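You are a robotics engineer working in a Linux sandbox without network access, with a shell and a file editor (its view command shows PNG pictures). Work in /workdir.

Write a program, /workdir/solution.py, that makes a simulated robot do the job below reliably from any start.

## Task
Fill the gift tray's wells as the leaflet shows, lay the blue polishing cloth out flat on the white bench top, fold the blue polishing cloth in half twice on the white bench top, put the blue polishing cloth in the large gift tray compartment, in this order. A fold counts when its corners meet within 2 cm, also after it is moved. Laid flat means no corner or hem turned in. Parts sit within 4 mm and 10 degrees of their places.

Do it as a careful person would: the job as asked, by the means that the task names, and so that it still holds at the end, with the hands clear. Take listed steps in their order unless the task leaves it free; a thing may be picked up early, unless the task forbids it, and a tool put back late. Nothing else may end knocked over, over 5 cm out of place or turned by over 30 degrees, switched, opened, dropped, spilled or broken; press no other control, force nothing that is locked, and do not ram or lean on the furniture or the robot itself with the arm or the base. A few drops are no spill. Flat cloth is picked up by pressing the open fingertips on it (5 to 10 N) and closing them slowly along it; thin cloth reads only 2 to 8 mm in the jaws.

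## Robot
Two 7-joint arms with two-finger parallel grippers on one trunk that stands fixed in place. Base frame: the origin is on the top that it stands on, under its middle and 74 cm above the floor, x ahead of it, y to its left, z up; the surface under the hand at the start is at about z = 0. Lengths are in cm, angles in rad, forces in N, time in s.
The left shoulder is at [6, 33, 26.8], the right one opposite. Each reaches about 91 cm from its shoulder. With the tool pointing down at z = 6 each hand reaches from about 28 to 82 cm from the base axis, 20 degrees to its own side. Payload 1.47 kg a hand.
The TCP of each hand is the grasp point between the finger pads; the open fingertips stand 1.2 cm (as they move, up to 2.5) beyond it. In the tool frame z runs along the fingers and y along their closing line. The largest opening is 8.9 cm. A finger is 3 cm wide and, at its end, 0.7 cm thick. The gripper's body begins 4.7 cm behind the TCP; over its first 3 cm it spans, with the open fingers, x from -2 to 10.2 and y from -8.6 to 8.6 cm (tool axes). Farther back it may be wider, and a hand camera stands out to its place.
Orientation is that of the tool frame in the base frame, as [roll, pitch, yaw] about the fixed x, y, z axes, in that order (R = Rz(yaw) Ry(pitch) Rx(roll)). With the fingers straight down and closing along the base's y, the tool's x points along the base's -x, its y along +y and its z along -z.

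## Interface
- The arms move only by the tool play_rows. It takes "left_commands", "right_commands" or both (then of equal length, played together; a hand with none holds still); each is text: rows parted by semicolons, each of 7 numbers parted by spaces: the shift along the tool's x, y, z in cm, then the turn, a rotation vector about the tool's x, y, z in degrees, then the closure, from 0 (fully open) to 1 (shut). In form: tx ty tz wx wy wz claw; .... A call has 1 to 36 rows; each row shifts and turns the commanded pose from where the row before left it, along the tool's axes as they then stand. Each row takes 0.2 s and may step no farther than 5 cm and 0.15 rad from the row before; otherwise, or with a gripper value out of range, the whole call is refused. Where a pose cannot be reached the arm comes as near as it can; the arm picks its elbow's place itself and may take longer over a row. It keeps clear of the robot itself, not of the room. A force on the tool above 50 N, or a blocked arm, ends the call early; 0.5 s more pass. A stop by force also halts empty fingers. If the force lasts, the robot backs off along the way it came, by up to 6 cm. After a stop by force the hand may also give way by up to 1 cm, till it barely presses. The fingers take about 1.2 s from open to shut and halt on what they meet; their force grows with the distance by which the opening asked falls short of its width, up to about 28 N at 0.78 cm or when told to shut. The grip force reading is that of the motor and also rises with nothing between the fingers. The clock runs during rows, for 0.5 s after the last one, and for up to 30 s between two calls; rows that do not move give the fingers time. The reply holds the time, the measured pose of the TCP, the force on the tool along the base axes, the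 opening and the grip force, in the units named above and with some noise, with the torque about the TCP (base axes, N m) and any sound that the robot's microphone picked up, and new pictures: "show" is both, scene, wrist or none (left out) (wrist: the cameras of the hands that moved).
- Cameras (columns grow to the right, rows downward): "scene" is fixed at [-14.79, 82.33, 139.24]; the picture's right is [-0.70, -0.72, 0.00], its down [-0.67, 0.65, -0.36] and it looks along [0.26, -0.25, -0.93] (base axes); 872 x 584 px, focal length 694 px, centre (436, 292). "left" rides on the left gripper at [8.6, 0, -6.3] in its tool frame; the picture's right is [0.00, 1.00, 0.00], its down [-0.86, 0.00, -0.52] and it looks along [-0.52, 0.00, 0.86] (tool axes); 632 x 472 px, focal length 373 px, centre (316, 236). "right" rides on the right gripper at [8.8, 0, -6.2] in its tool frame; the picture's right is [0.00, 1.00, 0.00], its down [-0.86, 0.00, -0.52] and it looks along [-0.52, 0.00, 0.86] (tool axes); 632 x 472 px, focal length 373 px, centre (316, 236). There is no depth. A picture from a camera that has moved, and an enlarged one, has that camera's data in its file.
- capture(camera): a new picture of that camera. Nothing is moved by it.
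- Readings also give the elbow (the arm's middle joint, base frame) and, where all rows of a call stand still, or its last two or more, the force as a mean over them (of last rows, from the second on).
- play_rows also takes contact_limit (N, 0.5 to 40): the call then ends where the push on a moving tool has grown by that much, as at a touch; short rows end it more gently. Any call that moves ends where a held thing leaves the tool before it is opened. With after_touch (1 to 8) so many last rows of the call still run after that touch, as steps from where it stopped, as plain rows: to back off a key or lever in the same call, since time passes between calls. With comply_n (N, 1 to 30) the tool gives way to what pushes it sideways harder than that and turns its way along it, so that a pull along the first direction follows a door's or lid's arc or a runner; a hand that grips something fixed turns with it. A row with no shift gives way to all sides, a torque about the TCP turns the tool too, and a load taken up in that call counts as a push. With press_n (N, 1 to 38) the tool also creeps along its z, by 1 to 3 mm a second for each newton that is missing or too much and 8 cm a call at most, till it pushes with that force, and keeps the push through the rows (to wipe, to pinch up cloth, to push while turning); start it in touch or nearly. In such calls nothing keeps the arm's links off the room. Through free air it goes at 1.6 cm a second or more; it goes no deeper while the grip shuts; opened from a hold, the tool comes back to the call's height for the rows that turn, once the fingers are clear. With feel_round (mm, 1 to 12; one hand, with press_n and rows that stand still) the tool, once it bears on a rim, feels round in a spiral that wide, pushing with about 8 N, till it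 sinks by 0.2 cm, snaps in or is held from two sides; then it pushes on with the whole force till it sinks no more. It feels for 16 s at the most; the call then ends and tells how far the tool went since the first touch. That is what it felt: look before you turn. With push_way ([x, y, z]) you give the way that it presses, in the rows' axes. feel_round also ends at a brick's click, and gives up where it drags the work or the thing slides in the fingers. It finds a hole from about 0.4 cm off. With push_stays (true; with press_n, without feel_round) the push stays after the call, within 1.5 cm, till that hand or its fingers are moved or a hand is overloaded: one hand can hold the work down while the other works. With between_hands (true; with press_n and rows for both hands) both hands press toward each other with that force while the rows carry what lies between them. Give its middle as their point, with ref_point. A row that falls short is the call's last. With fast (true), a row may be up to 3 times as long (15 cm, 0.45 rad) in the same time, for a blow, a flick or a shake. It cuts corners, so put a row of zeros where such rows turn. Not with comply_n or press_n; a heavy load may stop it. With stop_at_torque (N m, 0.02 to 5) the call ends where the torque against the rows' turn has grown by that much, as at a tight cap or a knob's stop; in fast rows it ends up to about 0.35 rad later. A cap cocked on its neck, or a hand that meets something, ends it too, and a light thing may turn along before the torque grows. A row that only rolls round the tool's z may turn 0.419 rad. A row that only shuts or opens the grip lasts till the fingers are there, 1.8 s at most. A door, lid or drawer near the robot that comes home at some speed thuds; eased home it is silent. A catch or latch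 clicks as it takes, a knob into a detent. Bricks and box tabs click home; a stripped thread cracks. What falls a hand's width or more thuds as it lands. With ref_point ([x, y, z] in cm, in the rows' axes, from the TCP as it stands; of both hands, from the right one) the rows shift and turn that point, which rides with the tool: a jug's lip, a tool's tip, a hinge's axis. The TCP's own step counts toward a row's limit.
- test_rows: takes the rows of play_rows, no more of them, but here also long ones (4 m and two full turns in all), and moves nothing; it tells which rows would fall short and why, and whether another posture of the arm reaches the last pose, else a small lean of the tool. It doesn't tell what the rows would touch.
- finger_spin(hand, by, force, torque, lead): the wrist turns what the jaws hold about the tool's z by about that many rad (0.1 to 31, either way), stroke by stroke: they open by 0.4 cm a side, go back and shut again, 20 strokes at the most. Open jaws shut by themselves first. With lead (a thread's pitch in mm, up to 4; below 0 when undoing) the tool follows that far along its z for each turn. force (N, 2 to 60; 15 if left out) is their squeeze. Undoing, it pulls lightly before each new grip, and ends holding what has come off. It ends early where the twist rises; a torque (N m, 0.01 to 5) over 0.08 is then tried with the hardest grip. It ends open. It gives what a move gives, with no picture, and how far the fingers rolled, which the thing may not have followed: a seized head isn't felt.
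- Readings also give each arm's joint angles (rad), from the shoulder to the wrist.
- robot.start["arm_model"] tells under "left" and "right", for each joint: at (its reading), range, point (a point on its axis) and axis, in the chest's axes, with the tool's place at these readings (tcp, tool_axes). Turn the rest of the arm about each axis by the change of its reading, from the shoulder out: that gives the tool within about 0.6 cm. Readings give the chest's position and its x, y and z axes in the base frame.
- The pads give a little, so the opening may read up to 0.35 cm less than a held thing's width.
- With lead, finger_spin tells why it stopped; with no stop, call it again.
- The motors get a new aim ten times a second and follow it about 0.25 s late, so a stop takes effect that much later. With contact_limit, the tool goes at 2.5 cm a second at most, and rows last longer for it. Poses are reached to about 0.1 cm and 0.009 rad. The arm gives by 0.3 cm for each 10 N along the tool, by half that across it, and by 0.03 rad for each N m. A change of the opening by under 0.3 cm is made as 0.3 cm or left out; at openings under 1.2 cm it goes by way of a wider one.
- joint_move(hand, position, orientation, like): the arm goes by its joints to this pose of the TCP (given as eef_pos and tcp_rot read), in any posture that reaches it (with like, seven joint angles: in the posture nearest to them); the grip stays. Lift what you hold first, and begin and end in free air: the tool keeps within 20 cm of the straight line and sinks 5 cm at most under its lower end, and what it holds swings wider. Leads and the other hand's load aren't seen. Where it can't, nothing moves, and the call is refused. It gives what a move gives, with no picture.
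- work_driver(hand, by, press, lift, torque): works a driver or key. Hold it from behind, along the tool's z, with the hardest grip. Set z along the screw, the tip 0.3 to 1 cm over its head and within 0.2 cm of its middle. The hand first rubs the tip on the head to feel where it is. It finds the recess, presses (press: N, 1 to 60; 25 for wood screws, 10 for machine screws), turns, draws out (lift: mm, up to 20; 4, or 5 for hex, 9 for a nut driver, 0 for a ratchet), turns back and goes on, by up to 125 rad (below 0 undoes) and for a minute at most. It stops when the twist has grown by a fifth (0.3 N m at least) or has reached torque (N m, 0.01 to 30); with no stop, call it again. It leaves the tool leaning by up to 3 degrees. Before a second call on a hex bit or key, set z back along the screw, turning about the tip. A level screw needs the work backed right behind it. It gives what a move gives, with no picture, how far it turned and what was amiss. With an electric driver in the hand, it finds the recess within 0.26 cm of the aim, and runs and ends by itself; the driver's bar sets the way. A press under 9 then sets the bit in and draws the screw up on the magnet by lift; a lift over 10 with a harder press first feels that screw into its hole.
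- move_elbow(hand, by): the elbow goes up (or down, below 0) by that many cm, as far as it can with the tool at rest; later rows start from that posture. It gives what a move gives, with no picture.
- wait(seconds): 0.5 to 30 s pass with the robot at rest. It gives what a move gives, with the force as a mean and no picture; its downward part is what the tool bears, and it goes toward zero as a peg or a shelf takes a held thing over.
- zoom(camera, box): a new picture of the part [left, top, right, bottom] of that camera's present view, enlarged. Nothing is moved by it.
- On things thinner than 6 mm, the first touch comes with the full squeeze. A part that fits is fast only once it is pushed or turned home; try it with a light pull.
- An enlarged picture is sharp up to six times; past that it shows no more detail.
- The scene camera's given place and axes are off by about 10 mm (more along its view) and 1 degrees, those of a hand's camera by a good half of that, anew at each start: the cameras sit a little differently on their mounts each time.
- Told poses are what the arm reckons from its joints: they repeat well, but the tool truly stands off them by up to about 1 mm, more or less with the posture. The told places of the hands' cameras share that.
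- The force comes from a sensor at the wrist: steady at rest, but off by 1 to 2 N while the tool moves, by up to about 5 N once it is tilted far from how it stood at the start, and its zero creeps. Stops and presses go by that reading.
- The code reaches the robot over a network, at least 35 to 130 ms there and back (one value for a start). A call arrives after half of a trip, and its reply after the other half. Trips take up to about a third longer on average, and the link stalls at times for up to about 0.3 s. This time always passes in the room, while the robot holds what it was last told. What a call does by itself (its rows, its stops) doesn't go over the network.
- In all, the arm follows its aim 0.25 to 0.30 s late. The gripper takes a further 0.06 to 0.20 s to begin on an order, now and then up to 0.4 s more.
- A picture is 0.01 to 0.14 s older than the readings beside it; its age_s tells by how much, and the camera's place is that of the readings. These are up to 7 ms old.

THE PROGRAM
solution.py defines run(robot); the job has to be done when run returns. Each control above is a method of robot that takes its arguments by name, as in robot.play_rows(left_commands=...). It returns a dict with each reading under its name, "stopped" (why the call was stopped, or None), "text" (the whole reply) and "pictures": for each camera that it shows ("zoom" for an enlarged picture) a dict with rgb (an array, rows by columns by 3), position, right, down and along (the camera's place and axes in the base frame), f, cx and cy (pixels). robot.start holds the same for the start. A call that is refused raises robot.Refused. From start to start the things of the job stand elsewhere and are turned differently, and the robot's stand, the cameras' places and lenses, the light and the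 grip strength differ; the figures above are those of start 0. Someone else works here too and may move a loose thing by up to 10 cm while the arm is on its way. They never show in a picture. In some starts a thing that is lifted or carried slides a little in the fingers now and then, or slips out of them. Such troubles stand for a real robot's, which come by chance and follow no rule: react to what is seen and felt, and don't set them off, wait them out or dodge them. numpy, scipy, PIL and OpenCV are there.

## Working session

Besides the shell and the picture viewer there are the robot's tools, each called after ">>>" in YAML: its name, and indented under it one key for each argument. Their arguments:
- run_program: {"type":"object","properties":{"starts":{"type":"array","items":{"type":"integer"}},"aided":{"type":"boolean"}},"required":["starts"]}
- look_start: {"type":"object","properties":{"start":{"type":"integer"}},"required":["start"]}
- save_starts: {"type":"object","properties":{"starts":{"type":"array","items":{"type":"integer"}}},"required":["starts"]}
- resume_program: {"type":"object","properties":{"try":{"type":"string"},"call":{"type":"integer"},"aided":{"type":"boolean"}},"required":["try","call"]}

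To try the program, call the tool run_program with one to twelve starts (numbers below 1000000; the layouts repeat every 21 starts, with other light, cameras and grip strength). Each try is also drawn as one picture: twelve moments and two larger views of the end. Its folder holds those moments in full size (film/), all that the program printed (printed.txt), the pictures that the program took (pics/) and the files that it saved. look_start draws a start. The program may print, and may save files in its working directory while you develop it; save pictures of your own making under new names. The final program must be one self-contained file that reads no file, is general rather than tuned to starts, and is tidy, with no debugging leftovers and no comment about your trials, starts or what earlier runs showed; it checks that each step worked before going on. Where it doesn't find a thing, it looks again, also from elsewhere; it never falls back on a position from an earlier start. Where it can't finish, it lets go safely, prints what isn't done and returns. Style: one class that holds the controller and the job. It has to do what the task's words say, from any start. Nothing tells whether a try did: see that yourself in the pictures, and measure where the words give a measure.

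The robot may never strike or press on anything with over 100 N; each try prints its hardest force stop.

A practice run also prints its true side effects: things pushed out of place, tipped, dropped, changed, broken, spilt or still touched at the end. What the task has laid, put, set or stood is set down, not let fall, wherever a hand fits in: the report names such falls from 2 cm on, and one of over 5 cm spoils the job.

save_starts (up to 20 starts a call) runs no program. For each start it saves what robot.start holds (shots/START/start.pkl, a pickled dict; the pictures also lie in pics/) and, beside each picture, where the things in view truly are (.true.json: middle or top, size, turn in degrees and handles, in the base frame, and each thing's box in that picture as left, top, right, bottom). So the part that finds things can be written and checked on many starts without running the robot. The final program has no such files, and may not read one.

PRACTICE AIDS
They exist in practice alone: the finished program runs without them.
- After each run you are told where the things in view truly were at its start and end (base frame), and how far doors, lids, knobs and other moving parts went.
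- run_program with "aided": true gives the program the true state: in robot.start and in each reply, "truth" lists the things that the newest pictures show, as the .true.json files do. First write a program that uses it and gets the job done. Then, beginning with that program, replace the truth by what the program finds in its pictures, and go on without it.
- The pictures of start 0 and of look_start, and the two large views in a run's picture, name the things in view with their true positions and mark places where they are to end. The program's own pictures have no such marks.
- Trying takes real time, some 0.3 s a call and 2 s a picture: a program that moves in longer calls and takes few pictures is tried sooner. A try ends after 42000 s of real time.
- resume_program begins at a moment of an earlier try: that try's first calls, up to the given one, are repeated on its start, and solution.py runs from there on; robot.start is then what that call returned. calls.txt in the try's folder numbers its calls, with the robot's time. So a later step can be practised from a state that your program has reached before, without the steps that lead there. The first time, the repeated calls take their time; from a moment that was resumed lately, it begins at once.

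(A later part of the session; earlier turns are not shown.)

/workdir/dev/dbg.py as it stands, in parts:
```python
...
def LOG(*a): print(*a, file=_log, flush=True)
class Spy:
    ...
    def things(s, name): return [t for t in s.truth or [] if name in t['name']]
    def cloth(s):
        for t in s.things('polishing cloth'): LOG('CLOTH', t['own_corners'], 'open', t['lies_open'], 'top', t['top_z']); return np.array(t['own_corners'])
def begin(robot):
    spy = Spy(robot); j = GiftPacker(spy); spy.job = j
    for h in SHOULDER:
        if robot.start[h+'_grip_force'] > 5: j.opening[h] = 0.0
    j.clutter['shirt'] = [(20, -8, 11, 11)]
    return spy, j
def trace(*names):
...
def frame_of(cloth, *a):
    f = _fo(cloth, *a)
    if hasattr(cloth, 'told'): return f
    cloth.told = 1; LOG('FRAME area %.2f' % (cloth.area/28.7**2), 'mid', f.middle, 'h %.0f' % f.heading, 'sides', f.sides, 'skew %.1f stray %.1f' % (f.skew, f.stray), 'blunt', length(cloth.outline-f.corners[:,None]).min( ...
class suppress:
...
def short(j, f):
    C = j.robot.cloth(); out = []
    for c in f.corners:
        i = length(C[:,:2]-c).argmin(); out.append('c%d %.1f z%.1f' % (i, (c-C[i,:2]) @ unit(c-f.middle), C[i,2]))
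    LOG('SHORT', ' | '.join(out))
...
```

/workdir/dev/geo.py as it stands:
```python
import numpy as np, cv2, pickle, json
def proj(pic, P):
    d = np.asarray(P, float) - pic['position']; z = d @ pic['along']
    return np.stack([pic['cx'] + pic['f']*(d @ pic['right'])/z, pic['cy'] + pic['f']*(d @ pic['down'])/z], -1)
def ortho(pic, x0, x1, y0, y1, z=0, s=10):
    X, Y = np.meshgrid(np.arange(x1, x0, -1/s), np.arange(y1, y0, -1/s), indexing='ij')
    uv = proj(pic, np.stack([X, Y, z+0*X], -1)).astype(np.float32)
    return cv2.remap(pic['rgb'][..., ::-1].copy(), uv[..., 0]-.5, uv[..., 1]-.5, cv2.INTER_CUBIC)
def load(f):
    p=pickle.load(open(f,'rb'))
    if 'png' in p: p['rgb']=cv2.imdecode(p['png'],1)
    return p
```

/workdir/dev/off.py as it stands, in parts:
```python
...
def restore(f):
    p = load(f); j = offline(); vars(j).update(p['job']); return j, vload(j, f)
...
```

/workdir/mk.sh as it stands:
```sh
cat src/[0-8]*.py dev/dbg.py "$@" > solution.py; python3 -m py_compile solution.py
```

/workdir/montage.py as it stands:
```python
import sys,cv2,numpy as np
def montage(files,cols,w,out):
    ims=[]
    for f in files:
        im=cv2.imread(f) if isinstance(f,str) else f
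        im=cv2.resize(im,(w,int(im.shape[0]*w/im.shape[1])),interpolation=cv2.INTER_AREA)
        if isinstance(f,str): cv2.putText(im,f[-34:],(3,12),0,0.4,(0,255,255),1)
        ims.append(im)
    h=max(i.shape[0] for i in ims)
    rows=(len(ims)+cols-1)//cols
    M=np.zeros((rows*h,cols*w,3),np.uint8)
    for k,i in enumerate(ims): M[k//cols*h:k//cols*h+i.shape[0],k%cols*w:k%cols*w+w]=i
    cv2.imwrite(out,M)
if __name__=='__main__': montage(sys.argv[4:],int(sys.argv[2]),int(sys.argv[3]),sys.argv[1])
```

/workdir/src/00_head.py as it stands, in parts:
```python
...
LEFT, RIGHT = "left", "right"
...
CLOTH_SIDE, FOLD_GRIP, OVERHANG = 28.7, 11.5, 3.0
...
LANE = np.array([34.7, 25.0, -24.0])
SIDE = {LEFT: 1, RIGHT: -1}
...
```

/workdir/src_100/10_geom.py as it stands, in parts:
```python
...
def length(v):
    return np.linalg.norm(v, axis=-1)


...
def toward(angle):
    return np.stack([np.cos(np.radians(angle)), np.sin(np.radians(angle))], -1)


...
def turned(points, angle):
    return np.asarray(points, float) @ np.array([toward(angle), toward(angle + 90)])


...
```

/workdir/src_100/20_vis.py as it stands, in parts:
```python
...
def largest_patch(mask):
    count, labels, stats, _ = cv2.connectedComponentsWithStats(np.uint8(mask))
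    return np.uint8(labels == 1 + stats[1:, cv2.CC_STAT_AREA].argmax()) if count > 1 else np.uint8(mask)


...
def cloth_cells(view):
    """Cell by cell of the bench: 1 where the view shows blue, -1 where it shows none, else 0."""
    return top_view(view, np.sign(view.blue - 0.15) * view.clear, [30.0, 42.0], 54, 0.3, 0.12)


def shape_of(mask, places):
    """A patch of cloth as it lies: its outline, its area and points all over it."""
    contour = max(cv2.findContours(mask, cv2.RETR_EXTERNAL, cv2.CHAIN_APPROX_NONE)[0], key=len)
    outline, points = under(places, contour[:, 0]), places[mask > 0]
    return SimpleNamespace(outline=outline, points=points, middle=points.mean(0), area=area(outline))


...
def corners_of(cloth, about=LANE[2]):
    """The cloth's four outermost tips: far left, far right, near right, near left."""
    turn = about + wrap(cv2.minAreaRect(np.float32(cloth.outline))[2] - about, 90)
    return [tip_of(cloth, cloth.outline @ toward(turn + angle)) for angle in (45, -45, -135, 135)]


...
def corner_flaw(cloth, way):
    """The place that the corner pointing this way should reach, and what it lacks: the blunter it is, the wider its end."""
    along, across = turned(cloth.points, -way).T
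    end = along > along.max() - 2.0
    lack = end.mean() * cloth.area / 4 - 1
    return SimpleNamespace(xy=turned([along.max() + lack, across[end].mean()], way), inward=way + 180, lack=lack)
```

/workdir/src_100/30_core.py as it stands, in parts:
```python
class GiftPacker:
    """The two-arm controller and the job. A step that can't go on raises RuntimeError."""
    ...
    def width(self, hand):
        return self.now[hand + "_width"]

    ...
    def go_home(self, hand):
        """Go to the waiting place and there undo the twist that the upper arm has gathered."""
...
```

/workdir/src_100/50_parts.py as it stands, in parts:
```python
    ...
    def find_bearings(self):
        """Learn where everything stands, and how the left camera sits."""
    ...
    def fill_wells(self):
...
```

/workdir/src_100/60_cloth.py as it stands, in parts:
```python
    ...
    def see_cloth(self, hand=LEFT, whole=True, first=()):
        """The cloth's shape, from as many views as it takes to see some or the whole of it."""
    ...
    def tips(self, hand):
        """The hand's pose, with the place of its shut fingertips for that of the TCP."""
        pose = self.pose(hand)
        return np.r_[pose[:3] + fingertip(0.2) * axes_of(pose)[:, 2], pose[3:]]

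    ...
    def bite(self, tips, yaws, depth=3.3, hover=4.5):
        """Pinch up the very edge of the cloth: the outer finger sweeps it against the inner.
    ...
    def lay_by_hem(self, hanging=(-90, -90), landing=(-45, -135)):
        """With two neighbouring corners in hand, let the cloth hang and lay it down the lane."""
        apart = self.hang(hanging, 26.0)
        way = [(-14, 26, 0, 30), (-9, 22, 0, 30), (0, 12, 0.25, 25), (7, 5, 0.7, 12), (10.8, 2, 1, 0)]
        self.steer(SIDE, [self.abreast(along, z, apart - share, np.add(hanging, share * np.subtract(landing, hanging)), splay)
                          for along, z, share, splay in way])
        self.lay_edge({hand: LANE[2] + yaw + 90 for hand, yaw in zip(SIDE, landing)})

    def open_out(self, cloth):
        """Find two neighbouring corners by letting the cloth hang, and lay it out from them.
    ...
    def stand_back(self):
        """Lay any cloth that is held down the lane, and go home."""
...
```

View /workdir/tmp/a.png

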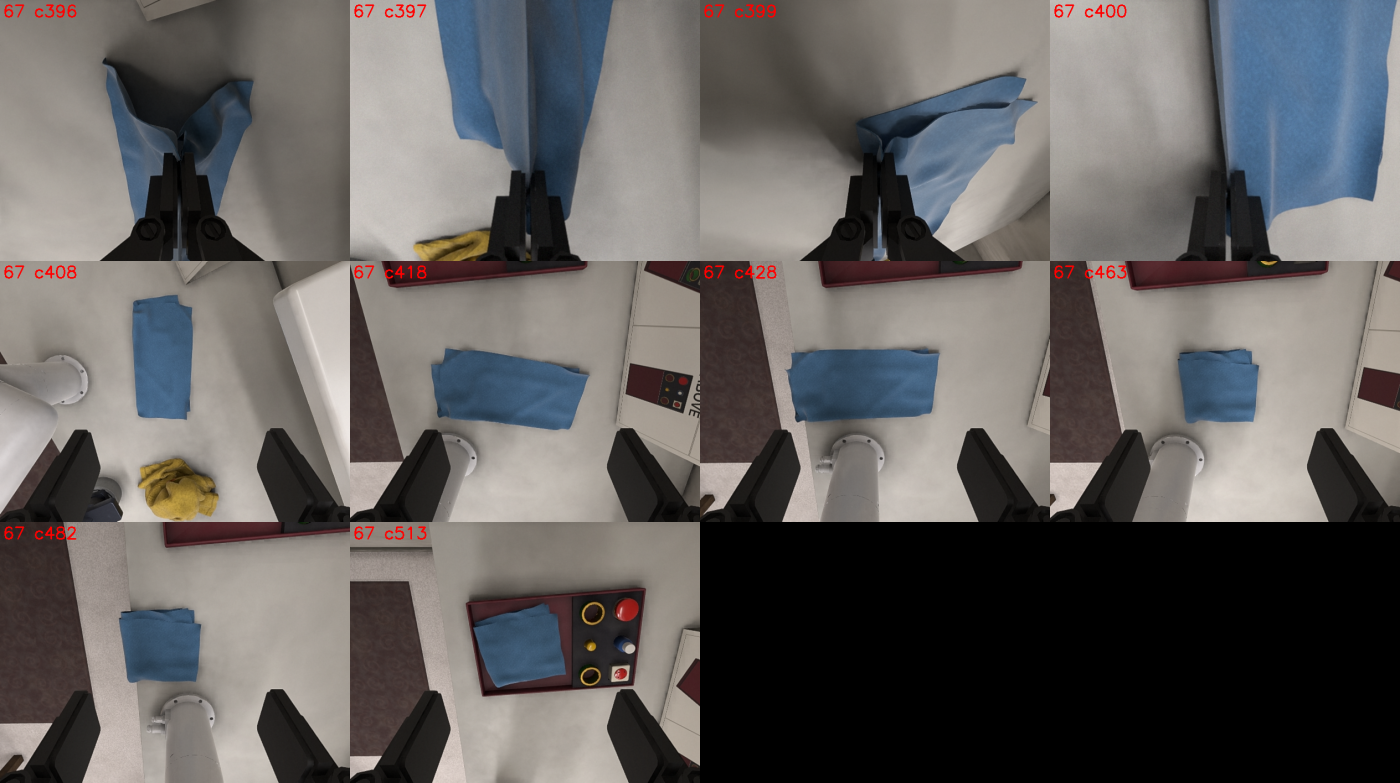

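```bash
cd /workdir; cat > dev/sk.py <<'E'
exec(open('/workdir/dev/off.py').read())
import re,json
# diagonals (stiff, soft) by truth and by frame, each time the cloth is flat
for d in sorted(glob.glob(f'/workdir/runs/{sys.argv[1]}/')):
    out=[]; last=None; seen=False
    for l in open(d+'log.txt'):
        if 'lay_edge' in l: seen=False
        if ' cap left' in l and 'see_cloth' in l: last=int(l.split()[0][1:]); who=l
        if l.startswith('CLOTH'): C=np.array(json.loads(l[6:].split(' open')[0])); op=l.split('open ')[1].split()[0]
        if l.startswith('FRAME') and float(l.split()[2])>0.975 and not seen:
            seen=True; j,v=restore(d+f'c{last:03d}.pkl'); cells,places=cloth_cells(v); cl=shape_of(largest_patch(cells>0),places); f=frame_of(cl)
            idx=[length(f.corners-c[:2]).argmin() for c in C]; F=f.corners[idx]
            out.append('%s %.1f/%.1f(%.1f/%.1f)%s'%('hs'[idx[0]%2],length(F[0]-F[2]),length(F[1]-F[3]),length(C[0]-C[2]),length(C[1]-C[3]),op))
    print(d[-3:-1],*out[:7])
E
python3 dev/sk.py '100_*'; grep -E 'hang [lr]|= hang' runs/100_start64/log.txt runs/100_start73/log.txt | sed -E 's/.*hang ([lr])/\1/; s/ z=[^ ]*//; s/M=.*//' | head -24
```

```text
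63 h 41.4/40.3(40.8/40.0)0.98
64 h 40.6/40.8(41.0/39.9)0.98 s 40.7/40.8(40.7/39.9)0.98
65 h 39.9/41.0(40.2/38.9)0.95 s 41.4/40.2(40.5/38.8)0.97 h 41.0/40.7(40.7/39.1)0.98 s 41.5/40.3(41.1/35.3)0.97 h 41.0/39.7(40.6/34.9)0.94 s 41.4/39.7(41.3/29.5)0.94 h 40.2/40.3(38.9/36.5)0.93
66 h 41.5/40.2(41.1/38.3)0.98 s 41.3/40.4(40.5/38.7)0.98 h 41.0/40.7(39.9/39.4)0.98 s 41.6/40.2(40.9/38.3)0.98 h 41.6/40.5(41.1/39.6)0.99
67 h 40.7/40.3(39.1/35.4)0.95 s 41.9/39.9(40.8/37.2)0.97
68 h 41.3/39.7(40.5/39.5)0.97 s 41.3/40.3(40.8/37.5)0.97
69 h 40.2/40.6(38.7/39.6)0.96
70 s 41.1/40.3(36.9/39.2)0.96 h 41.3/40.1(40.6/37.0)0.95 s 41.0/41.0(39.1/39.2)0.97 h 40.8/40.6(40.3/38.4)0.96 s 41.7/40.0(40.4/38.0)0.96 h 41.3/40.9(40.2/39.2)0.98
71 h 39.9/40.8(38.5/39.6)0.96 s 40.4/40.2(38.5/39.7)0.95
72 h 41.1/39.8(40.4/34.5)0.96 s 41.1/40.7(40.9/36.8)0.98 h 41.2/40.7(40.9/35.5)0.98 s 40.9/39.9(40.0/34.0)0.94 s 40.7/40.6(40.9/36.1)0.96 s 40.5/40.9(39.7/37.3)0.95 s 40.9/39.6(40.5/35.2)0.94
73 h 41.1/40.7(40.1/36.2)0.96 s 41.7/40.2(39.9/38.4)0.97 h 41.9/40.4(40.7/37.4)0.97 s 42.3/39.7(40.1/36.7)0.97 h 41.6/40.8(40.7/37.6)0.98 s 42.0/40.1(40.5/37.0)0.97 h 42.0/40.6(40.7/38.0)0.98
74 h 40.1/41.0(39.5/39.6)0.97 s 40.2/41.0(40.1/40.4)0.97 h 40.4/40.9(40.4/39.6)0.97
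l [ 26.46  45.69  31.19 -94.18  12.06  27.08] F=[0.1 0.  0. ] 
r [  13.78   17.25   30.63 -144.34  -12.07  -26.95] F=[ 0.6  0.6 -0.1] 
runs/100_start64/log.txt:   = hang 28.66 
l [  25.64   44.26   30.88 -113.57   12.22   27.3 ] F=[-0.2 -0.7 -0.1] 
r [ 14.29  18.75  31.2  156.11 -12.1  -27.32] F=[0.5 1.1 0.1] 
runs/100_start64/log.txt:   = hang 25.42 
l [  25.62   44.21   30.86 -113.94   12.27   27.59] F=[-0.4 -1.2  0.2] 
r [  14.45   18.76   30.63 -114.02  -12.06  -26.87] F=[0.6 1.4 0.2] 
runs/100_start64/log.txt:   = hang 24.29 
l [  25.72   44.17   30.81 -113.94   12.54   27.78] F=[-0.9 -1.7 -0.2] 
r [  14.69   18.75   30.74 -114.14  -11.75  -26.94] F=[1.2 2.1 0.3] 
runs/100_start64/log.txt:   = hang 24.20 
l [ -7.54  52.5    0.73 -90.1  -77.73   0.14] F=[ 0.3  0.2 -0.5] 
l [ -7.49  52.29   0.63 -89.64 -78.01  -0.09] F=[ 0.2 -0.3 -0.9] 
l [ 26.54  45.8   31.17 -93.97  12.12  27.47] F=[0.4 0.2 0. ] 
r [  13.68   17.26   30.56 -144.38  -12.26  -26.79] F=[0.2 0.4 0.1] 
runs/100_start73/log.txt:   = hang 28.81 
l [  25.57   44.13   31.   -113.94   11.8    27.04] F=[-0.1  0.3 -0.4] 
r [ 14.47  18.62  31.13 155.92 -11.9  -27.35] F=[0.2 1.  0.3] 
runs/100_start73/log.txt:   = hang 25.33 
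l [ 26.32  45.39  31.23 -93.91  11.93  27.31] F=[ 0.3 -0.3  0. ] 
r [  13.92   17.48   30.43 -144.19  -12.3   -27.28] F=[0.6 0.9 0.2] 
runs/100_start73/log.txt:   = hang 27.05 
l [  25.25   43.41   30.83 -113.74   11.89   27.76] F=[ 0.3 -0.9 -0.1] 
```

```bash
cd /workdir; cat > dev/e45.py <<'E'
def tipinfo(j, tag, spots):
    C = np.array(j.robot.things('polishing cloth')[0]['own_corners']) if j.robot.things('polishing cloth') else None
    if C is None: return
    for h, sp in spots.items():
        t = j.tips(h); i = length(C[:,:2]-t[:2]).argmin(); d = turned(C[i,:2]-t[:2], -sp.inward)
        LOG('TIP', tag, h[0], f'c{i}', 'w %.2f' % j.width(h), 'in %.1f lat %.1f z %.1f' % (*d, C[i,2]))
_p = GiftPacker.pinch
def pinch(j, spots, opening, sweep):
    tipinfo(j, 'pre', spots); r = _p(j, spots, opening, sweep); tipinfo(j, 'nocap', spots)
    for h in spots: j.robot.capture(camera=h)
    tipinfo(j, 'post', spots); return r
GiftPacker.pinch = pinch
def relay(j, cloth, D):
    corners = {}
    for hand, tip in zip(SIDE, corners_of(cloth)[:1:-1]):
        f = corner_flaw(cloth, tip.inward+180); f.xy = f.xy + (f.lack - np.clip(f.lack, 0, 1.5))*toward(f.inward); corners[hand] = f
    LOG('RELAY', D, *['%.1f' % c.lack for c in corners.values()])
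    if j.bite(corners, {hand: LANE[2] - 90 - 45 * SIDE[hand] for hand in SIDE}, D): j.lay_by_hem()
@guarded
def run(robot):
    s, j = begin(robot); j.clutter = {}; trace('hang', 'bite')
    D = [2.2, 2.6, 3.3, 4.3, 2.2, 2.6][int(robot.start['pictures']['scene']['rgb'].sum()) % 6]; print('D', D)
    j.find_bearings(); j.fill_wells(); j.go_home(LEFT); del j.clutter['cloth']; LOG('FILLED'); n = 0
    for k in range(9):
        j.stand_back(); cloth = j.see_cloth(); c = corners_of(cloth); f = frame_of(cloth)
        if cloth.area > 0.85*CLOTH_SIDE**2: short(j, f)
        if n == 6 or k == 8: break
        with suppress(RuntimeError):
            if cloth.area > 0.49 * CLOTH_SIDE ** 2 and length(c[2].xy - c[3].xy) > 18: n += 1; relay(j, cloth, D)
            else: j.open_out(cloth)
    j.robot.capture(camera=RIGHT)
E
sh mk.sh dev/e45.py
```

```text
(no output)
```

>>> run_program:
  starts: [63,64,65,66,67,68,69,70,71,72,73,74]
  aided: true

```text
start 63: the program ran to its end; ended at 612 s after 325 calls; force stops 0; side effects: none; picture: runs/101_start63/film.png
truly, at the start (base frame, cm): gift tray middle [23.0, 80.3, 1.1], turned -88.0 degrees; napkin ring middle [45.8, 43.6, 1.4], turned -110.0 degrees; thimble middle [36.8, 26.2, 1.4], turned -66.0 degrees; napkin ring middle [30.0, 62.7, 1.4], turned -126.0 degrees; pill pot middle [29.4, 32.3, 1.6], turned -116.0 degrees; polish phial middle [34.5, 46.4, 2.6], turned -54.0 degrees; brooch mount middle [10.3, 95.4, 1.3], turned -62.0 degrees; blue polishing cloth middle [19.5, 44.7, 1.6], its own corners [[13.6, 49.4, 0.1], [9.6, 43.4, 1.0], [29.2, 41.0, 0.1], [22.7, 53.4, 0.1]], 26% lying open; white bench top top [29.6, 19.2, 0.0], turned -90.0 degrees; large gift tray compartment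 top [16.8, 80.1, 0.4], turned -88.0 degrees
truly, at the end (base frame, cm): gift tray middle [23.1, 80.3, 1.1], turned -88.0 degrees; napkin ring middle [30.0, 74.2, 1.9], turned -65.0 degrees; thimble middle [29.7, 80.4, 1.9], turned -66.0 degrees; napkin ring middle [29.4, 87.0, 1.9], turned -141.0 degrees; pill pot middle [35.6, 87.2, 2.1], turned -116.0 degrees; polish phial middle [35.8, 80.7, 3.1], turned -54.0 degrees; brooch mount middle [36.0, 74.2, 1.8], turned -89.0 degrees; blue polishing cloth middle [34.4, 25.1, 0.1], its own corners [[41.5, 6.8, 0.3], [15.9, 18.4, 0.9], [27.5, 44.6, 0.1], [52.9, 31.4, 0.1]], 97% lying open; white bench top top [29.6, 19.2, 0.0], turned -90.0 degrees; large gift tray compartment top [16.9, 80.1, 0.4], turned -88.0 degrees; yellow t-shirt middle [19.9, -7.1, 3.2], its own corners (two of the hem, then the upper outer ends) [[12.0, -7.5, 0.1], [19.2, -6.7, 0.1], [24.8, -16.9, 0.1], [14.4, 0.6, 0.1]], the middle of its top edge [28.3, -9.3, 0.5], 20% lying open; leaflet middle [52.0, 72.1, 13.3], turned -88.0 degrees
D 2.2

start 64: the program ran to its end; ended at 208 s after 141 calls; force stops 0; side effects: none; picture: runs/101_start64/film.png
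truly, at the start (base frame, cm): gift tray middle [14.2, 76.0, 1.1], turned -89.0 degrees; napkin ring middle [31.1, 48.4, 1.4], turned -72.0 degrees; thimble middle [28.2, 27.5, 1.4], turned -91.0 degrees; napkin ring middle [27.9, 58.0, 1.4], turned -84.0 degrees; pill pot middle [35.2, 41.5, 1.6], turned -100.0 degrees; polish phial middle [37.7, 49.7, 2.6], turned -80.0 degrees; brooch mount middle [17.9, 93.6, 1.3], turned -98.0 degrees; blue polishing cloth middle [19.5, 44.7, 1.6], its own corners [[13.6, 49.4, 0.1], [9.6, 43.4, 1.0], [29.2, 41.0, 0.1], [22.7, 53.4, 0.1]], 26% lying open; white bench top top [29.6, 19.2, 0.0], turned -90.0 degrees; large gift tray compartment top [8.0, 75.9, 0.4], turned -89.0 degrees; yellow t-shirt middle [19.9, -7.1, 3.2], its own corners (two of the hem, then the upper outer ends) [[12.0, -7.5, 0.1], [19.2, -6.7, 0.1], [24.8, -16.9, 0.1], [14.4, 0.6, 0.1]], the middle of its top edge [28.3, -9.3, 0.5], 20% lying open
truly, at the end (base frame, cm): 
D 2.6
FAIL RuntimeError('no upright pot was found')

start 65: the program ran to its end; ended at 766 s after 384 calls; force stops 0; side effects: none; picture: runs/101_start65/film.png
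truly, at the start (base frame, cm): gift tray middle [16.7, 78.7, 1.1], turned -90.0 degrees; napkin ring middle [36.5, 51.2, 1.4], turned -115.0 degrees; thimble middle [41.9, 33.0, 1.4], turned -81.0 degrees; napkin ring middle [31.8, 61.0, 1.4], turned -109.0 degrees; pill pot middle [33.7, 41.7, 1.6], turned -77.0 degrees; polish phial middle [24.8, 63.9, 2.6], turned -66.0 degrees; brooch mount middle [17.0, 93.6, 1.3], turned -89.0 degrees; blue polishing cloth middle [19.5, 44.7, 1.6], its own corners [[13.6, 49.4, 0.1], [9.6, 43.4, 1.0], [29.2, 41.0, 0.1], [22.7, 53.4, 0.1]], 26% lying open; white bench top top [29.6, 19.2, 0.0], turned -90.0 degrees; large gift tray compartment top [10.5, 78.7, 0.4], turned -90.0 degrees; yellow t-shirt middle [19.9, -7.1, 3.2], its own corners (two of the hem, then the upper outer ends) [[12.0, -7.5, 0.1], [19.2, -6.7, 0.1], [24.8, -16.9, 0.1], [14.4, 0.6, 0.1]], the middle of its top edge [28.3, -9.3, 0.5], 20% lying open
truly, at the end (base frame, cm): gift tray middle [16.7, 78.6, 1.1], turned -90.0 degrees; blue polishing cloth middle [32.5, 27.2, 0.3], its own corners [[38.6, 7.6, 0.1], [51.8, 32.3, 1.0], [26.6, 46.7, 0.1], [17.1, 20.4, 0.1]], 91% lying open; white bench top top [29.6, 19.2, 0.0], turned -90.0 degrees; large gift tray compartment top [10.5, 78.7, 0.4], turned -90.0 degrees; yellow t-shirt middle [19.9, -7.1, 3.2], its own corners (two of the hem, then the upper outer ends) [[12.0, -7.5, 0.1], [19.2, -6.7, 0.1], [24.8, -16.9, 0.1], [14.4, 0.6, 0.1]], the middle of its top edge [28.3, -9.3, 0.5], 20% lying open; leaflet middle [51.7, 72.5, 13.3], turned -93.0 degrees
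D 2.2

start 66: the program ran to its end; ended at 753 s after 372 calls; force stops 0; side effects: none; picture: runs/101_start66/film.png
truly, at the start (base frame, cm): gift tray middle [24.7, 80.4, 1.1], turned -92.0 degrees; thimble middle [38.3, 28.3, 1.4], turned -91.0 degrees; napkin ring middle [34.8, 64.2, 1.4], turned -72.0 degrees; pill pot middle [27.7, 32.5, 1.6], turned -110.0 degrees; polish phial middle [28.1, 52.6, 2.6], turned -91.0 degrees; brooch mount middle [4.1, 95.1, 1.3], turned -110.0 degrees; blue polishing cloth middle [19.5, 44.7, 1.6], its own corners [[13.6, 49.4, 0.1], [9.6, 43.4, 1.0], [29.2, 41.0, 0.1], [22.7, 53.4, 0.1]], 26% lying open; white bench top top [29.6, 19.2, 0.0], turned -90.0 degrees; large gift tray compartment top [18.5, 80.6, 0.4], turned -92.0 degrees; yellow t-shirt middle [19.9, -7.1, 3.2], its own corners (two of the hem, then the upper outer ends) [[12.0, -7.5, 0.1], [19.2, -6.7, 0.1], [24.8, -16.9, 0.1], [14.4, 0.6, 0.1]], the middle of its top edge [28.3, -9.3, 0.5], 20% lying open
truly, at the end (base frame, cm): gift tray middle [24.7, 80.4, 1.1], turned -92.0 degrees; brooch mount middle [37.2, 73.6, 1.8], turned -92.0 degrees; blue polishing cloth middle [34.7, 28.4, 0.3], its own corners [[39.1, 10.3, 2.0], [19.5, 23.6, 0.1], [28.9, 47.8, 0.1], [51.5, 33.1, 1.4]], 92% lying open; white bench top top [29.6, 19.2, 0.0], turned -90.0 degrees; yellow t-shirt middle [19.9, -7.1, 3.2], its own corners (two of the hem, then the upper outer ends) [[12.0, -7.5, 0.1], [19.2, -6.7, 0.1], [24.8, -16.9, 0.1], [14.4, 0.6, 0.1]], the middle of its top edge [28.3, -9.3, 0.5], 20% lying open; leaflet middle [53.0, 70.0, 13.3], turned -90.0 degrees
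D 2.2

start 67: the program ran to its end; ended at 745 s after 367 calls; force stops 0; side effects: none; picture: runs/101_start67/film.png
truly, at the start (base frame, cm): gift tray middle [17.0, 79.8, 1.1], turned -86.0 degrees; napkin ring middle [31.5, 54.1, 1.4], turned -62.0 degrees; thimble middle [26.7, 22.9, 1.4], turned -83.0 degrees; napkin ring middle [27.5, 64.3, 1.4], turned -63.0 degrees; pill pot middle [44.6, 34.2, 1.6], turned -109.0 degrees; polish phial middle [37.8, 55.9, 2.6], turned -105.0 degrees; brooch mount middle [9.8, 95.5, 1.3], turned -82.0 degrees; blue polishing cloth middle [19.5, 44.7, 1.6], its own corners [[13.7, 49.4, 0.1], [9.6, 43.4, 1.0], [29.2, 41.0, 0.1], [22.7, 53.4, 0.1]], 26% lying open; white bench top top [29.6, 19.2, 0.0], turned -90.0 degrees; large gift tray compartment top [10.7, 79.3, 0.4], turned -86.0 degrees; yellow t-shirt middle [19.9, -7.1, 3.2], its own corners (two of the hem, then the upper outer ends) [[12.0, -7.5, 0.1], [19.2, -6.7, 0.1], [24.8, -16.9, 0.1], [14.4, 0.6, 0.1]], the middle of its top edge [28.3, -9.3, 0.5], 20% lying open
truly, at the end (base frame, cm): gift tray middle [17.0, 79.7, 1.1], turned -86.0 degrees; napkin ring middle [24.0, 73.8, 1.9], turned -78.0 degrees; thimble middle [23.6, 80.2, 1.9], turned -38.0 degrees; napkin ring middle [23.2, 86.5, 1.9], turned -78.0 degrees; pill pot middle [29.1, 87.1, 2.1], turned -154.0 degrees; polish phial middle [29.6, 80.6, 3.1], turned -104.0 degrees; brooch mount middle [30.1, 74.3, 1.8], turned -86.0 degrees; blue polishing cloth middle [37.6, 26.6, 0.1], its own corners [[41.2, 6.6, 0.9], [18.2, 23.6, 1.2], [33.9, 47.0, 0.1], [56.0, 29.7, 1.3]], 98% lying open; white bench top top [29.6, 19.2, 0.0], turned -90.0 degrees; large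 gift tray compartment top [10.7, 79.2, 0.4], turned -86.0 degrees; yellow t-shirt middle [19.9, -7.1, 3.2], its own corners (two of the hem, then the upper outer ends) [[12.0, -7.5, 0.1], [19.2, -6.7, 0.1], [24.8, -16.9, 0.1], [14.4, 0.6, 0.1]], the middle of its top edge [28.3, -9.3, 0.5], 20% lying open; leaflet middle [52.6, 62.2, 13.3], turned -88.0 degrees
D 4.3

start 68: the program ran to its end; ended at 699 s after 364 calls; force stops 0; side effects: none; picture: runs/101_start68/film.png
truly, at the start (base frame, cm): gift tray middle [13.6, 73.7, 1.1], turned -96.0 degrees; napkin ring middle [33.0, 42.6, 1.4], turned -74.0 degrees; thimble middle [39.7, 36.6, 1.4], turned -113.0 degrees; napkin ring middle [36.8, 64.6, 1.4], turned -93.0 degrees; pill pot middle [42.6, 31.7, 1.6], turned -91.0 degrees; polish phial middle [36.3, 50.4, 2.6], turned -119.0 degrees; brooch mount middle [20.8, 93.0, 1.3], turned -80.0 degrees; blue polishing cloth middle [19.5, 44.7, 1.6], its own corners [[13.7, 49.4, 0.1], [9.6, 43.4, 1.0], [29.2, 41.0, 0.1], [22.7, 53.4, 0.1]], 26% lying open; white bench top top [29.6, 19.2, 0.0], turned -90.0 degrees; large gift tray compartment top [7.4, 74.4, 0.4], turned -96.0 degrees; yellow t-shirt middle [19.9, -7.1, 3.2], its own corners (two of the hem, then the upper outer ends) [[12.0, -7.5, 0.1], [19.2, -6.7, 0.1], [24.8, -16.9, 0.1], [14.4, 0.6, 0.1]], the middle of its top edge [28.3, -9.3, 0.5], 20% lying open
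truly, at the end (base frame, cm): gift tray middle [13.6, 73.7, 1.1], turned -96.0 degrees; blue polishing cloth middle [34.1, 27.1, 0.2], its own corners [[15.6, 19.7, 0.7], [26.8, 44.4, 0.9], [52.8, 34.9, 1.3], [41.9, 8.9, 0.1]], 94% lying open; white bench top top [29.6, 19.2, 0.0], turned -90.0 degrees; yellow t-shirt middle [19.9, -7.1, 3.2], its own corners (two of the hem, then the upper outer ends) [[12.0, -7.5, 0.1], [19.2, -6.7, 0.1], [24.8, -16.9, 0.1], [14.4, 0.6, 0.1]], the middle of its top edge [28.3, -9.3, 0.5], 20% lying open; leaflet middle [50.5, 73.5, 13.3], turned -90.0 degrees
D 2.2

start 69: the program ran to its end; ended at 820 s after 398 calls; force stops 0; side effects: none; picture: runs/101_start69/film.png
truly, at the start (base frame, cm): gift tray middle [14.4, 67.2, 1.1], turned -78.0 degrees; napkin ring middle [37.0, 52.8, 1.4], turned -93.0 degrees; thimble middle [31.0, 26.9, 1.4], turned -69.0 degrees; napkin ring middle [36.8, 63.3, 1.4], turned -87.0 degrees; pill pot middle [43.8, 41.3, 1.6], turned -58.0 degrees; polish phial middle [31.4, 50.9, 2.6], turned -102.0 degrees; brooch mount middle [2.7, 91.4, 1.3], turned -71.0 degrees; blue polishing cloth middle [19.5, 44.7, 1.6], its own corners [[13.6, 49.4, 0.1], [9.6, 43.4, 1.0], [29.2, 41.0, 0.1], [22.7, 53.4, 0.1]], 26% lying open; white bench top top [29.6, 19.2, 0.0], turned -90.0 degrees; large gift tray compartment top [8.3, 65.9, 0.4], turned -78.0 degrees; yellow t-shirt middle [19.9, -7.1, 3.2], its own corners (two of the hem, then the upper outer ends) [[12.0, -7.5, 0.1], [19.2, -6.7, 0.1], [24.8, -16.9, 0.1], [14.4, 0.6, 0.1]], the middle of its top edge [28.3, -9.3, 0.5], 20% lying open
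truly, at the end (base frame, cm): gift tray middle [14.5, 67.2, 1.1], turned -78.0 degrees; napkin ring middle [22.2, 62.4, 1.9], turned -107.0 degrees; thimble middle [20.8, 68.6, 1.9], turned -70.0 degrees; napkin ring middle [19.6, 74.9, 1.9], turned -99.0 degrees; pill pot middle [25.6, 76.1, 2.1], turned -119.0 degrees; polish phial middle [26.9, 69.9, 3.1], turned -103.0 degrees; brooch mount middle [28.2, 63.6, 1.8], turned -78.0 degrees; blue polishing cloth middle [33.8, 24.8, 0.2], its own corners [[14.7, 17.1, 0.1], [41.3, 6.4, 0.7], [53.0, 32.5, 0.8], [26.5, 43.2, 0.3]], 99% lying open; white bench top top [29.6, 19.2, 0.0], turned -90.0 degrees; large gift tray compartment top [8.3, 66.0, 0.4], turned -78.0 degrees; yellow t-shirt middle [19.9, -7.1, 3.2], its own corners (two of the hem, then the upper outer ends) [[12.0, -7.5, 0.1], [19.2, -6.7, 0.1], [24.8, -16.9, 0.1], [14.4, 0.6, 0.1]], the middle of its top edge [28.3, -9.3, 0.5], 20% lying open; leaflet middle [51.3, 68.9, 13.3], turned -90.0 degrees
D 3.3

start 70: the program ran to its end; ended at 336 s after 219 calls; force stops 0; side effects: none; picture: runs/101_start70/film.png
truly, at the start (base frame, cm): gift tray middle [20.7, 79.8, 1.1], turned -89.0 degrees; napkin ring middle [35.0, 50.7, 1.4], turned -63.0 degrees; thimble middle [33.5, 27.1, 1.4], turned -67.0 degrees; napkin ring middle [31.0, 58.5, 1.4], turned -74.0 degrees; pill pot middle [44.1, 35.2, 1.6], turned -71.0 degrees; polish phial middle [38.5, 59.9, 2.6], turned -85.0 degrees; brooch mount middle [5.3, 96.3, 1.3], turned -58.0 degrees; blue polishing cloth middle [19.5, 44.7, 1.6], its own corners [[13.7, 49.4, 0.1], [9.6, 43.4, 1.0], [29.2, 41.0, 0.1], [22.7, 53.4, 0.1]], 26% lying open; white bench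 top top [29.6, 19.2, 0.0], turned -90.0 degrees; large gift tray compartment top [14.4, 79.7, 0.4], turned -89.0 degrees; yellow t-shirt middle [19.9, -7.1, 3.2], its own corners (two of the hem, then the upper outer ends) [[12.0, -7.5, 0.1], [19.2, -6.7, 0.1], [24.8, -16.9, 0.1], [14.4, 0.6, 0.1]], the middle of its top edge [28.3, -9.3, 0.5], 20% lying open
truly, at the end (base frame, cm): gift tray middle [20.7, 79.8, 1.1], turned -89.0 degrees; napkin ring middle [35.0, 50.7, 1.4], turned -63.0 degrees; thimble middle [28.4, 76.8, 2.6], turned -131.0 degrees; napkin ring middle [31.0, 58.5, 1.4], turned -74.0 degrees; pill pot middle [33.2, 86.6, 2.1], turned 143.0 degrees; polish phial middle [33.5, 80.1, 3.1], turned -60.0 degrees; brooch mount middle [33.5, 73.7, 1.8], turned -89.0 degrees; blue polishing cloth middle [19.5, 44.7, 1.6], its own corners [[13.7, 49.4, 0.1], [9.6, 43.4, 1.0], [29.2, 41.0, 0.1], [22.7, 53.4, 0.1]], 26% lying open; large gift tray compartment top [14.5, 79.7, 0.4], turned -89.0 degrees; yellow t-shirt middle [19.9, -7.1, 3.2], its own corners (two of the hem, then the upper outer ends) [[12.0, -7.5, 0.1], [19.2, -6.7, 0.1], [24.8, -16.9, 0.1], [14.4, 0.6, 0.1]], the middle of its top edge [28.3, -9.3, 0.5], 20% lying open; leaflet middle [52.7, 68.6, 13.3], turned -90.0 degrees
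D 2.6
FAIL RuntimeError('no upright thimble was found')

start 71: the program ran to its end; ended at 737 s after 351 calls; force stops 0; side effects: none; picture: runs/101_start71/film.png
truly, at the start (base frame, cm): gift tray middle [14.2, 80.4, 1.1], turned -94.0 degrees; napkin ring middle [25.6, 55.0, 1.4], turned -91.0 degrees; thimble middle [38.7, 29.5, 1.4], turned -56.0 degrees; napkin ring middle [37.0, 64.5, 1.4], turned -52.0 degrees; pill pot middle [31.5, 32.2, 1.6], turned -99.0 degrees; polish phial middle [35.2, 48.3, 2.6], turned -126.0 degrees; brooch mount middle [14.2, 96.0, 1.3], turned -99.0 degrees; blue polishing cloth middle [19.5, 44.7, 1.6], its own corners [[13.7, 49.4, 0.1], [9.6, 43.4, 1.0], [29.2, 41.0, 0.1], [22.7, 53.4, 0.1]], 26% lying open; white bench top top [29.6, 19.2, 0.0], turned -90.0 degrees; large gift tray compartment top [8.0, 80.9, 0.4], turned -94.0 degrees; yellow t-shirt middle [19.9, -7.1, 3.2], its own corners (two of the hem, then the upper outer ends) [[12.0, -7.5, 0.1], [19.2, -6.7, 0.1], [24.8, -16.9, 0.1], [14.4, 0.6, 0.1]], the middle of its top edge [28.3, -9.3, 0.5], 20% lying open
truly, at the end (base frame, cm): gift tray middle [14.3, 80.4, 1.1], turned -95.0 degrees; napkin ring middle [21.4, 86.3, 1.9], turned -115.0 degrees; thimble middle [20.8, 79.9, 1.9], turned -70.0 degrees; napkin ring middle [20.3, 73.5, 1.9], turned -76.0 degrees; pill pot middle [27.4, 85.8, 2.1], turned 156.0 degrees; polish phial middle [27.0, 79.5, 3.1], turned -127.0 degrees; brooch mount middle [26.4, 73.0, 1.8], turned -94.0 degrees; blue polishing cloth middle [34.4, 25.4, 0.2], its own corners [[41.5, 5.9, 0.1], [15.6, 18.9, 0.1], [27.4, 44.9, 0.1], [52.6, 31.8, 0.4]], 98% lying open; white bench top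 top [29.6, 19.2, 0.0], turned -90.0 degrees; large gift tray compartment top [8.1, 80.9, 0.4], turned -95.0 degrees; yellow t-shirt middle [19.9, -7.1, 3.2], its own corners (two of the hem, then the upper outer ends) [[12.0, -7.5, 0.1], [19.2, -6.7, 0.1], [24.8, -16.9, 0.1], [14.4, 0.6, 0.1]], the middle of its top edge [28.3, -9.3, 0.5], 20% lying open; leaflet middle [51.9, 72.7, 13.3], turned -87.0 degrees
D 4.3

start 72: the program ran to its end; ended at 692 s after 359 calls; force stops 0; side effects: none; picture: runs/101_start72/film.png
truly, at the start (base frame, cm): gift tray middle [15.0, 74.0, 1.1], turned -75.0 degrees; napkin ring middle [31.2, 50.0, 1.4], turned -95.0 degrees; thimble middle [34.2, 33.5, 1.4], turned -114.0 degrees; napkin ring middle [37.9, 64.7, 1.4], turned -90.0 degrees; pill pot middle [38.3, 43.2, 1.6], turned -102.0 degrees; polish phial middle [49.6, 45.0, 2.6], turned -76.0 degrees; brooch mount middle [24.7, 98.1, 1.3], turned -74.0 degrees; blue polishing cloth middle [19.5, 44.7, 1.6], its own corners [[13.6, 49.4, 0.1], [9.6, 43.4, 1.0], [29.2, 41.0, 0.1], [22.7, 53.4, 0.1]], 26% lying open; white bench top top [29.6, 19.2, 0.0], turned -90.0 degrees; large gift tray compartment top [9.0, 72.4, 0.4], turned -75.0 degrees; yellow t-shirt middle [19.9, -7.1, 3.2], its own corners (two of the hem, then the upper outer ends) [[12.0, -7.5, 0.1], [19.2, -6.7, 0.1], [24.8, -16.9, 0.1], [14.4, 0.6, 0.1]], the middle of its top edge [28.3, -9.3, 0.5], 20% lying open
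truly, at the end (base frame, cm): gift tray middle [15.0, 73.9, 1.1], turned -75.0 degrees; napkin ring middle [22.9, 69.4, 1.9], turned -96.0 degrees; thimble middle [21.3, 75.7, 1.9], turned -114.0 degrees; napkin ring middle [19.8, 81.8, 1.9], turned 152.0 degrees; pill pot middle [25.7, 83.3, 2.1], turned 168.0 degrees; polish phial middle [27.3, 77.2, 3.1], turned -47.0 degrees; brooch mount middle [28.9, 71.1, 1.8], turned -75.0 degrees; blue polishing cloth middle [36.7, 25.5, 0.3], its own corners [[43.5, 7.3, 0.6], [19.9, 17.7, 1.3], [28.9, 44.6, 0.1], [54.8, 31.6, 0.8]], 89% lying open; white bench top top [29.6, 19.2, 0.0], turned -90.0 degrees; large gift tray compartment top [9.0, 72.3, 0.4], turned -75.0 degrees; yellow t-shirt middle [19.9, -7.1, 3.2], its own corners (two of the hem, then the upper outer ends) [[12.0, -7.5, 0.1], [19.2, -6.7, 0.1], [24.8, -16.9, 0.1], [14.4, 0.6, 0.1]], the middle of its top edge [28.3, -9.3, 0.5], 20% lying open; leaflet middle [52.5, 71.5, 13.3], turned -87.0 degrees
D 2.2

start 73: the program ran to its end; ended at 1062 s after 476 calls; force stops 0; side effects: none; picture: runs/101_start73/film.png
truly, at the start (base frame, cm): gift tray middle [24.9, 80.3, 1.1], turned -89.0 degrees; napkin ring middle [33.2, 41.3, 1.4], turned -97.0 degrees; thimble middle [40.9, 29.3, 1.4], turned -88.0 degrees; napkin ring middle [31.5, 56.0, 1.4], turned -83.0 degrees; pill pot middle [44.9, 37.1, 1.6], turned -89.0 degrees; polish phial middle [38.7, 61.0, 2.6], turned -83.0 degrees; brooch mount middle [12.9, 96.8, 1.3], turned -71.0 degrees; blue polishing cloth middle [19.5, 44.7, 1.6], its own corners [[13.7, 49.4, 0.1], [9.6, 43.4, 1.0], [29.2, 41.0, 0.1], [22.7, 53.4, 0.1]], 26% lying open; white bench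 top top [29.6, 19.2, 0.0], turned -90.0 degrees; large gift tray compartment top [18.7, 80.2, 0.4], turned -89.0 degrees; yellow t-shirt middle [19.9, -7.1, 3.2], its own corners (two of the hem, then the upper outer ends) [[12.0, -7.5, 0.1], [19.2, -6.7, 0.1], [24.8, -16.9, 0.1], [14.4, 0.6, 0.1]], the middle of its top edge [28.3, -9.3, 0.5], 20% lying open
truly, at the end (base frame, cm): gift tray middle [24.9, 80.2, 1.1], turned -89.0 degrees; napkin ring middle [31.4, 86.6, 1.9], turned -97.0 degrees; thimble middle [31.4, 80.2, 1.9], turned -103.0 degrees; napkin ring middle [31.6, 73.9, 1.9], turned -98.0 degrees; pill pot middle [37.5, 86.8, 2.1], turned -164.0 degrees; polish phial middle [37.7, 80.4, 3.1], turned -83.0 degrees; brooch mount middle [37.6, 74.0, 1.8], turned -89.0 degrees; blue polishing cloth middle [36.8, 24.9, 0.6], its own corners [[37.8, 15.6, 1.2], [27.3, 18.9, 0.1], [28.2, 42.4, 0.8], [48.2, 29.5, 1.2]], 72% lying open; white bench top top [29.6, 19.2, 0.0], turned -90.0 degrees; large gift tray compartment top [18.7, 80.1, 0.4], turned -89.0 degrees; yellow t-shirt middle [19.9, -7.1, 3.2], its own corners (two of the hem, then the upper outer ends) [[12.0, -7.5, 0.1], [19.2, -6.7, 0.1], [24.8, -16.9, 0.1], [14.4, 0.6, 0.1]], the middle of its top edge [28.3, -9.3, 0.5], 20% lying open; leaflet middle [53.1, 67.6, 13.3], turned -89.0 degrees
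D 2.2

start 74: the program ran to its end; ended at 438 s after 253 calls; force stops 0; side effects: none; picture: runs/101_start74/film.png
truly, at the start (base frame, cm): gift tray middle [15.0, 78.2, 1.1], turned -91.0 degrees; napkin ring middle [26.8, 54.3, 1.4], turned -104.0 degrees; thimble middle [33.0, 47.3, 1.4], turned -53.0 degrees; napkin ring middle [35.7, 69.5, 1.4], turned -110.0 degrees; pill pot middle [29.1, 33.1, 1.6], turned -98.0 degrees; polish phial middle [34.8, 62.6, 2.6], turned -94.0 degrees; brooch mount middle [25.1, 95.2, 1.3], turned -101.0 degrees; blue polishing cloth middle [19.5, 44.7, 1.6], its own corners [[13.7, 49.4, 0.1], [9.6, 43.4, 1.0], [29.2, 41.0, 0.1], [22.7, 53.4, 0.1]], 26% lying open; white bench top top [29.6, 19.2, 0.0], turned -90.0 degrees; large gift tray compartment top [8.7, 78.4, 0.4], turned -91.0 degrees; yellow t-shirt middle [19.9, -7.1, 3.2], its own corners (two of the hem, then the upper outer ends) [[12.0, -7.5, 0.1], [19.2, -6.7, 0.1], [24.8, -16.9, 0.1], [14.4, 0.6, 0.1]], the middle of its top edge [28.3, -9.3, 0.5], 20% lying open
truly, at the end (base frame, cm): gift tray middle [15.0, 78.2, 1.1], turned -91.0 degrees; brooch mount middle [27.6, 71.5, 1.8], turned -91.0 degrees; blue polishing cloth middle [38.8, 21.7, 0.7], its own corners [[45.5, 10.3, 0.9], [49.4, 30.0, 1.4], [25.8, 33.6, 0.1], [40.7, 11.7, 0.5]], 52% lying open; white bench top top [29.6, 19.2, 0.0], turned -90.0 degrees; large gift tray compartment top [8.8, 78.3, 0.4], turned -91.0 degrees; yellow t-shirt middle [19.9, -7.1, 3.2], its own corners (two of the hem, then the upper outer ends) [[12.0, -7.5, 0.1], [19.2, -6.7, 0.1], [24.8, -16.9, 0.1], [14.4, 0.6, 0.1]], the middle of its top edge [28.3, -9.3, 0.5], 20%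 lying open; leaflet middle [52.1, 68.8, 13.3], turned -87.0 degrees
D 2.6
```

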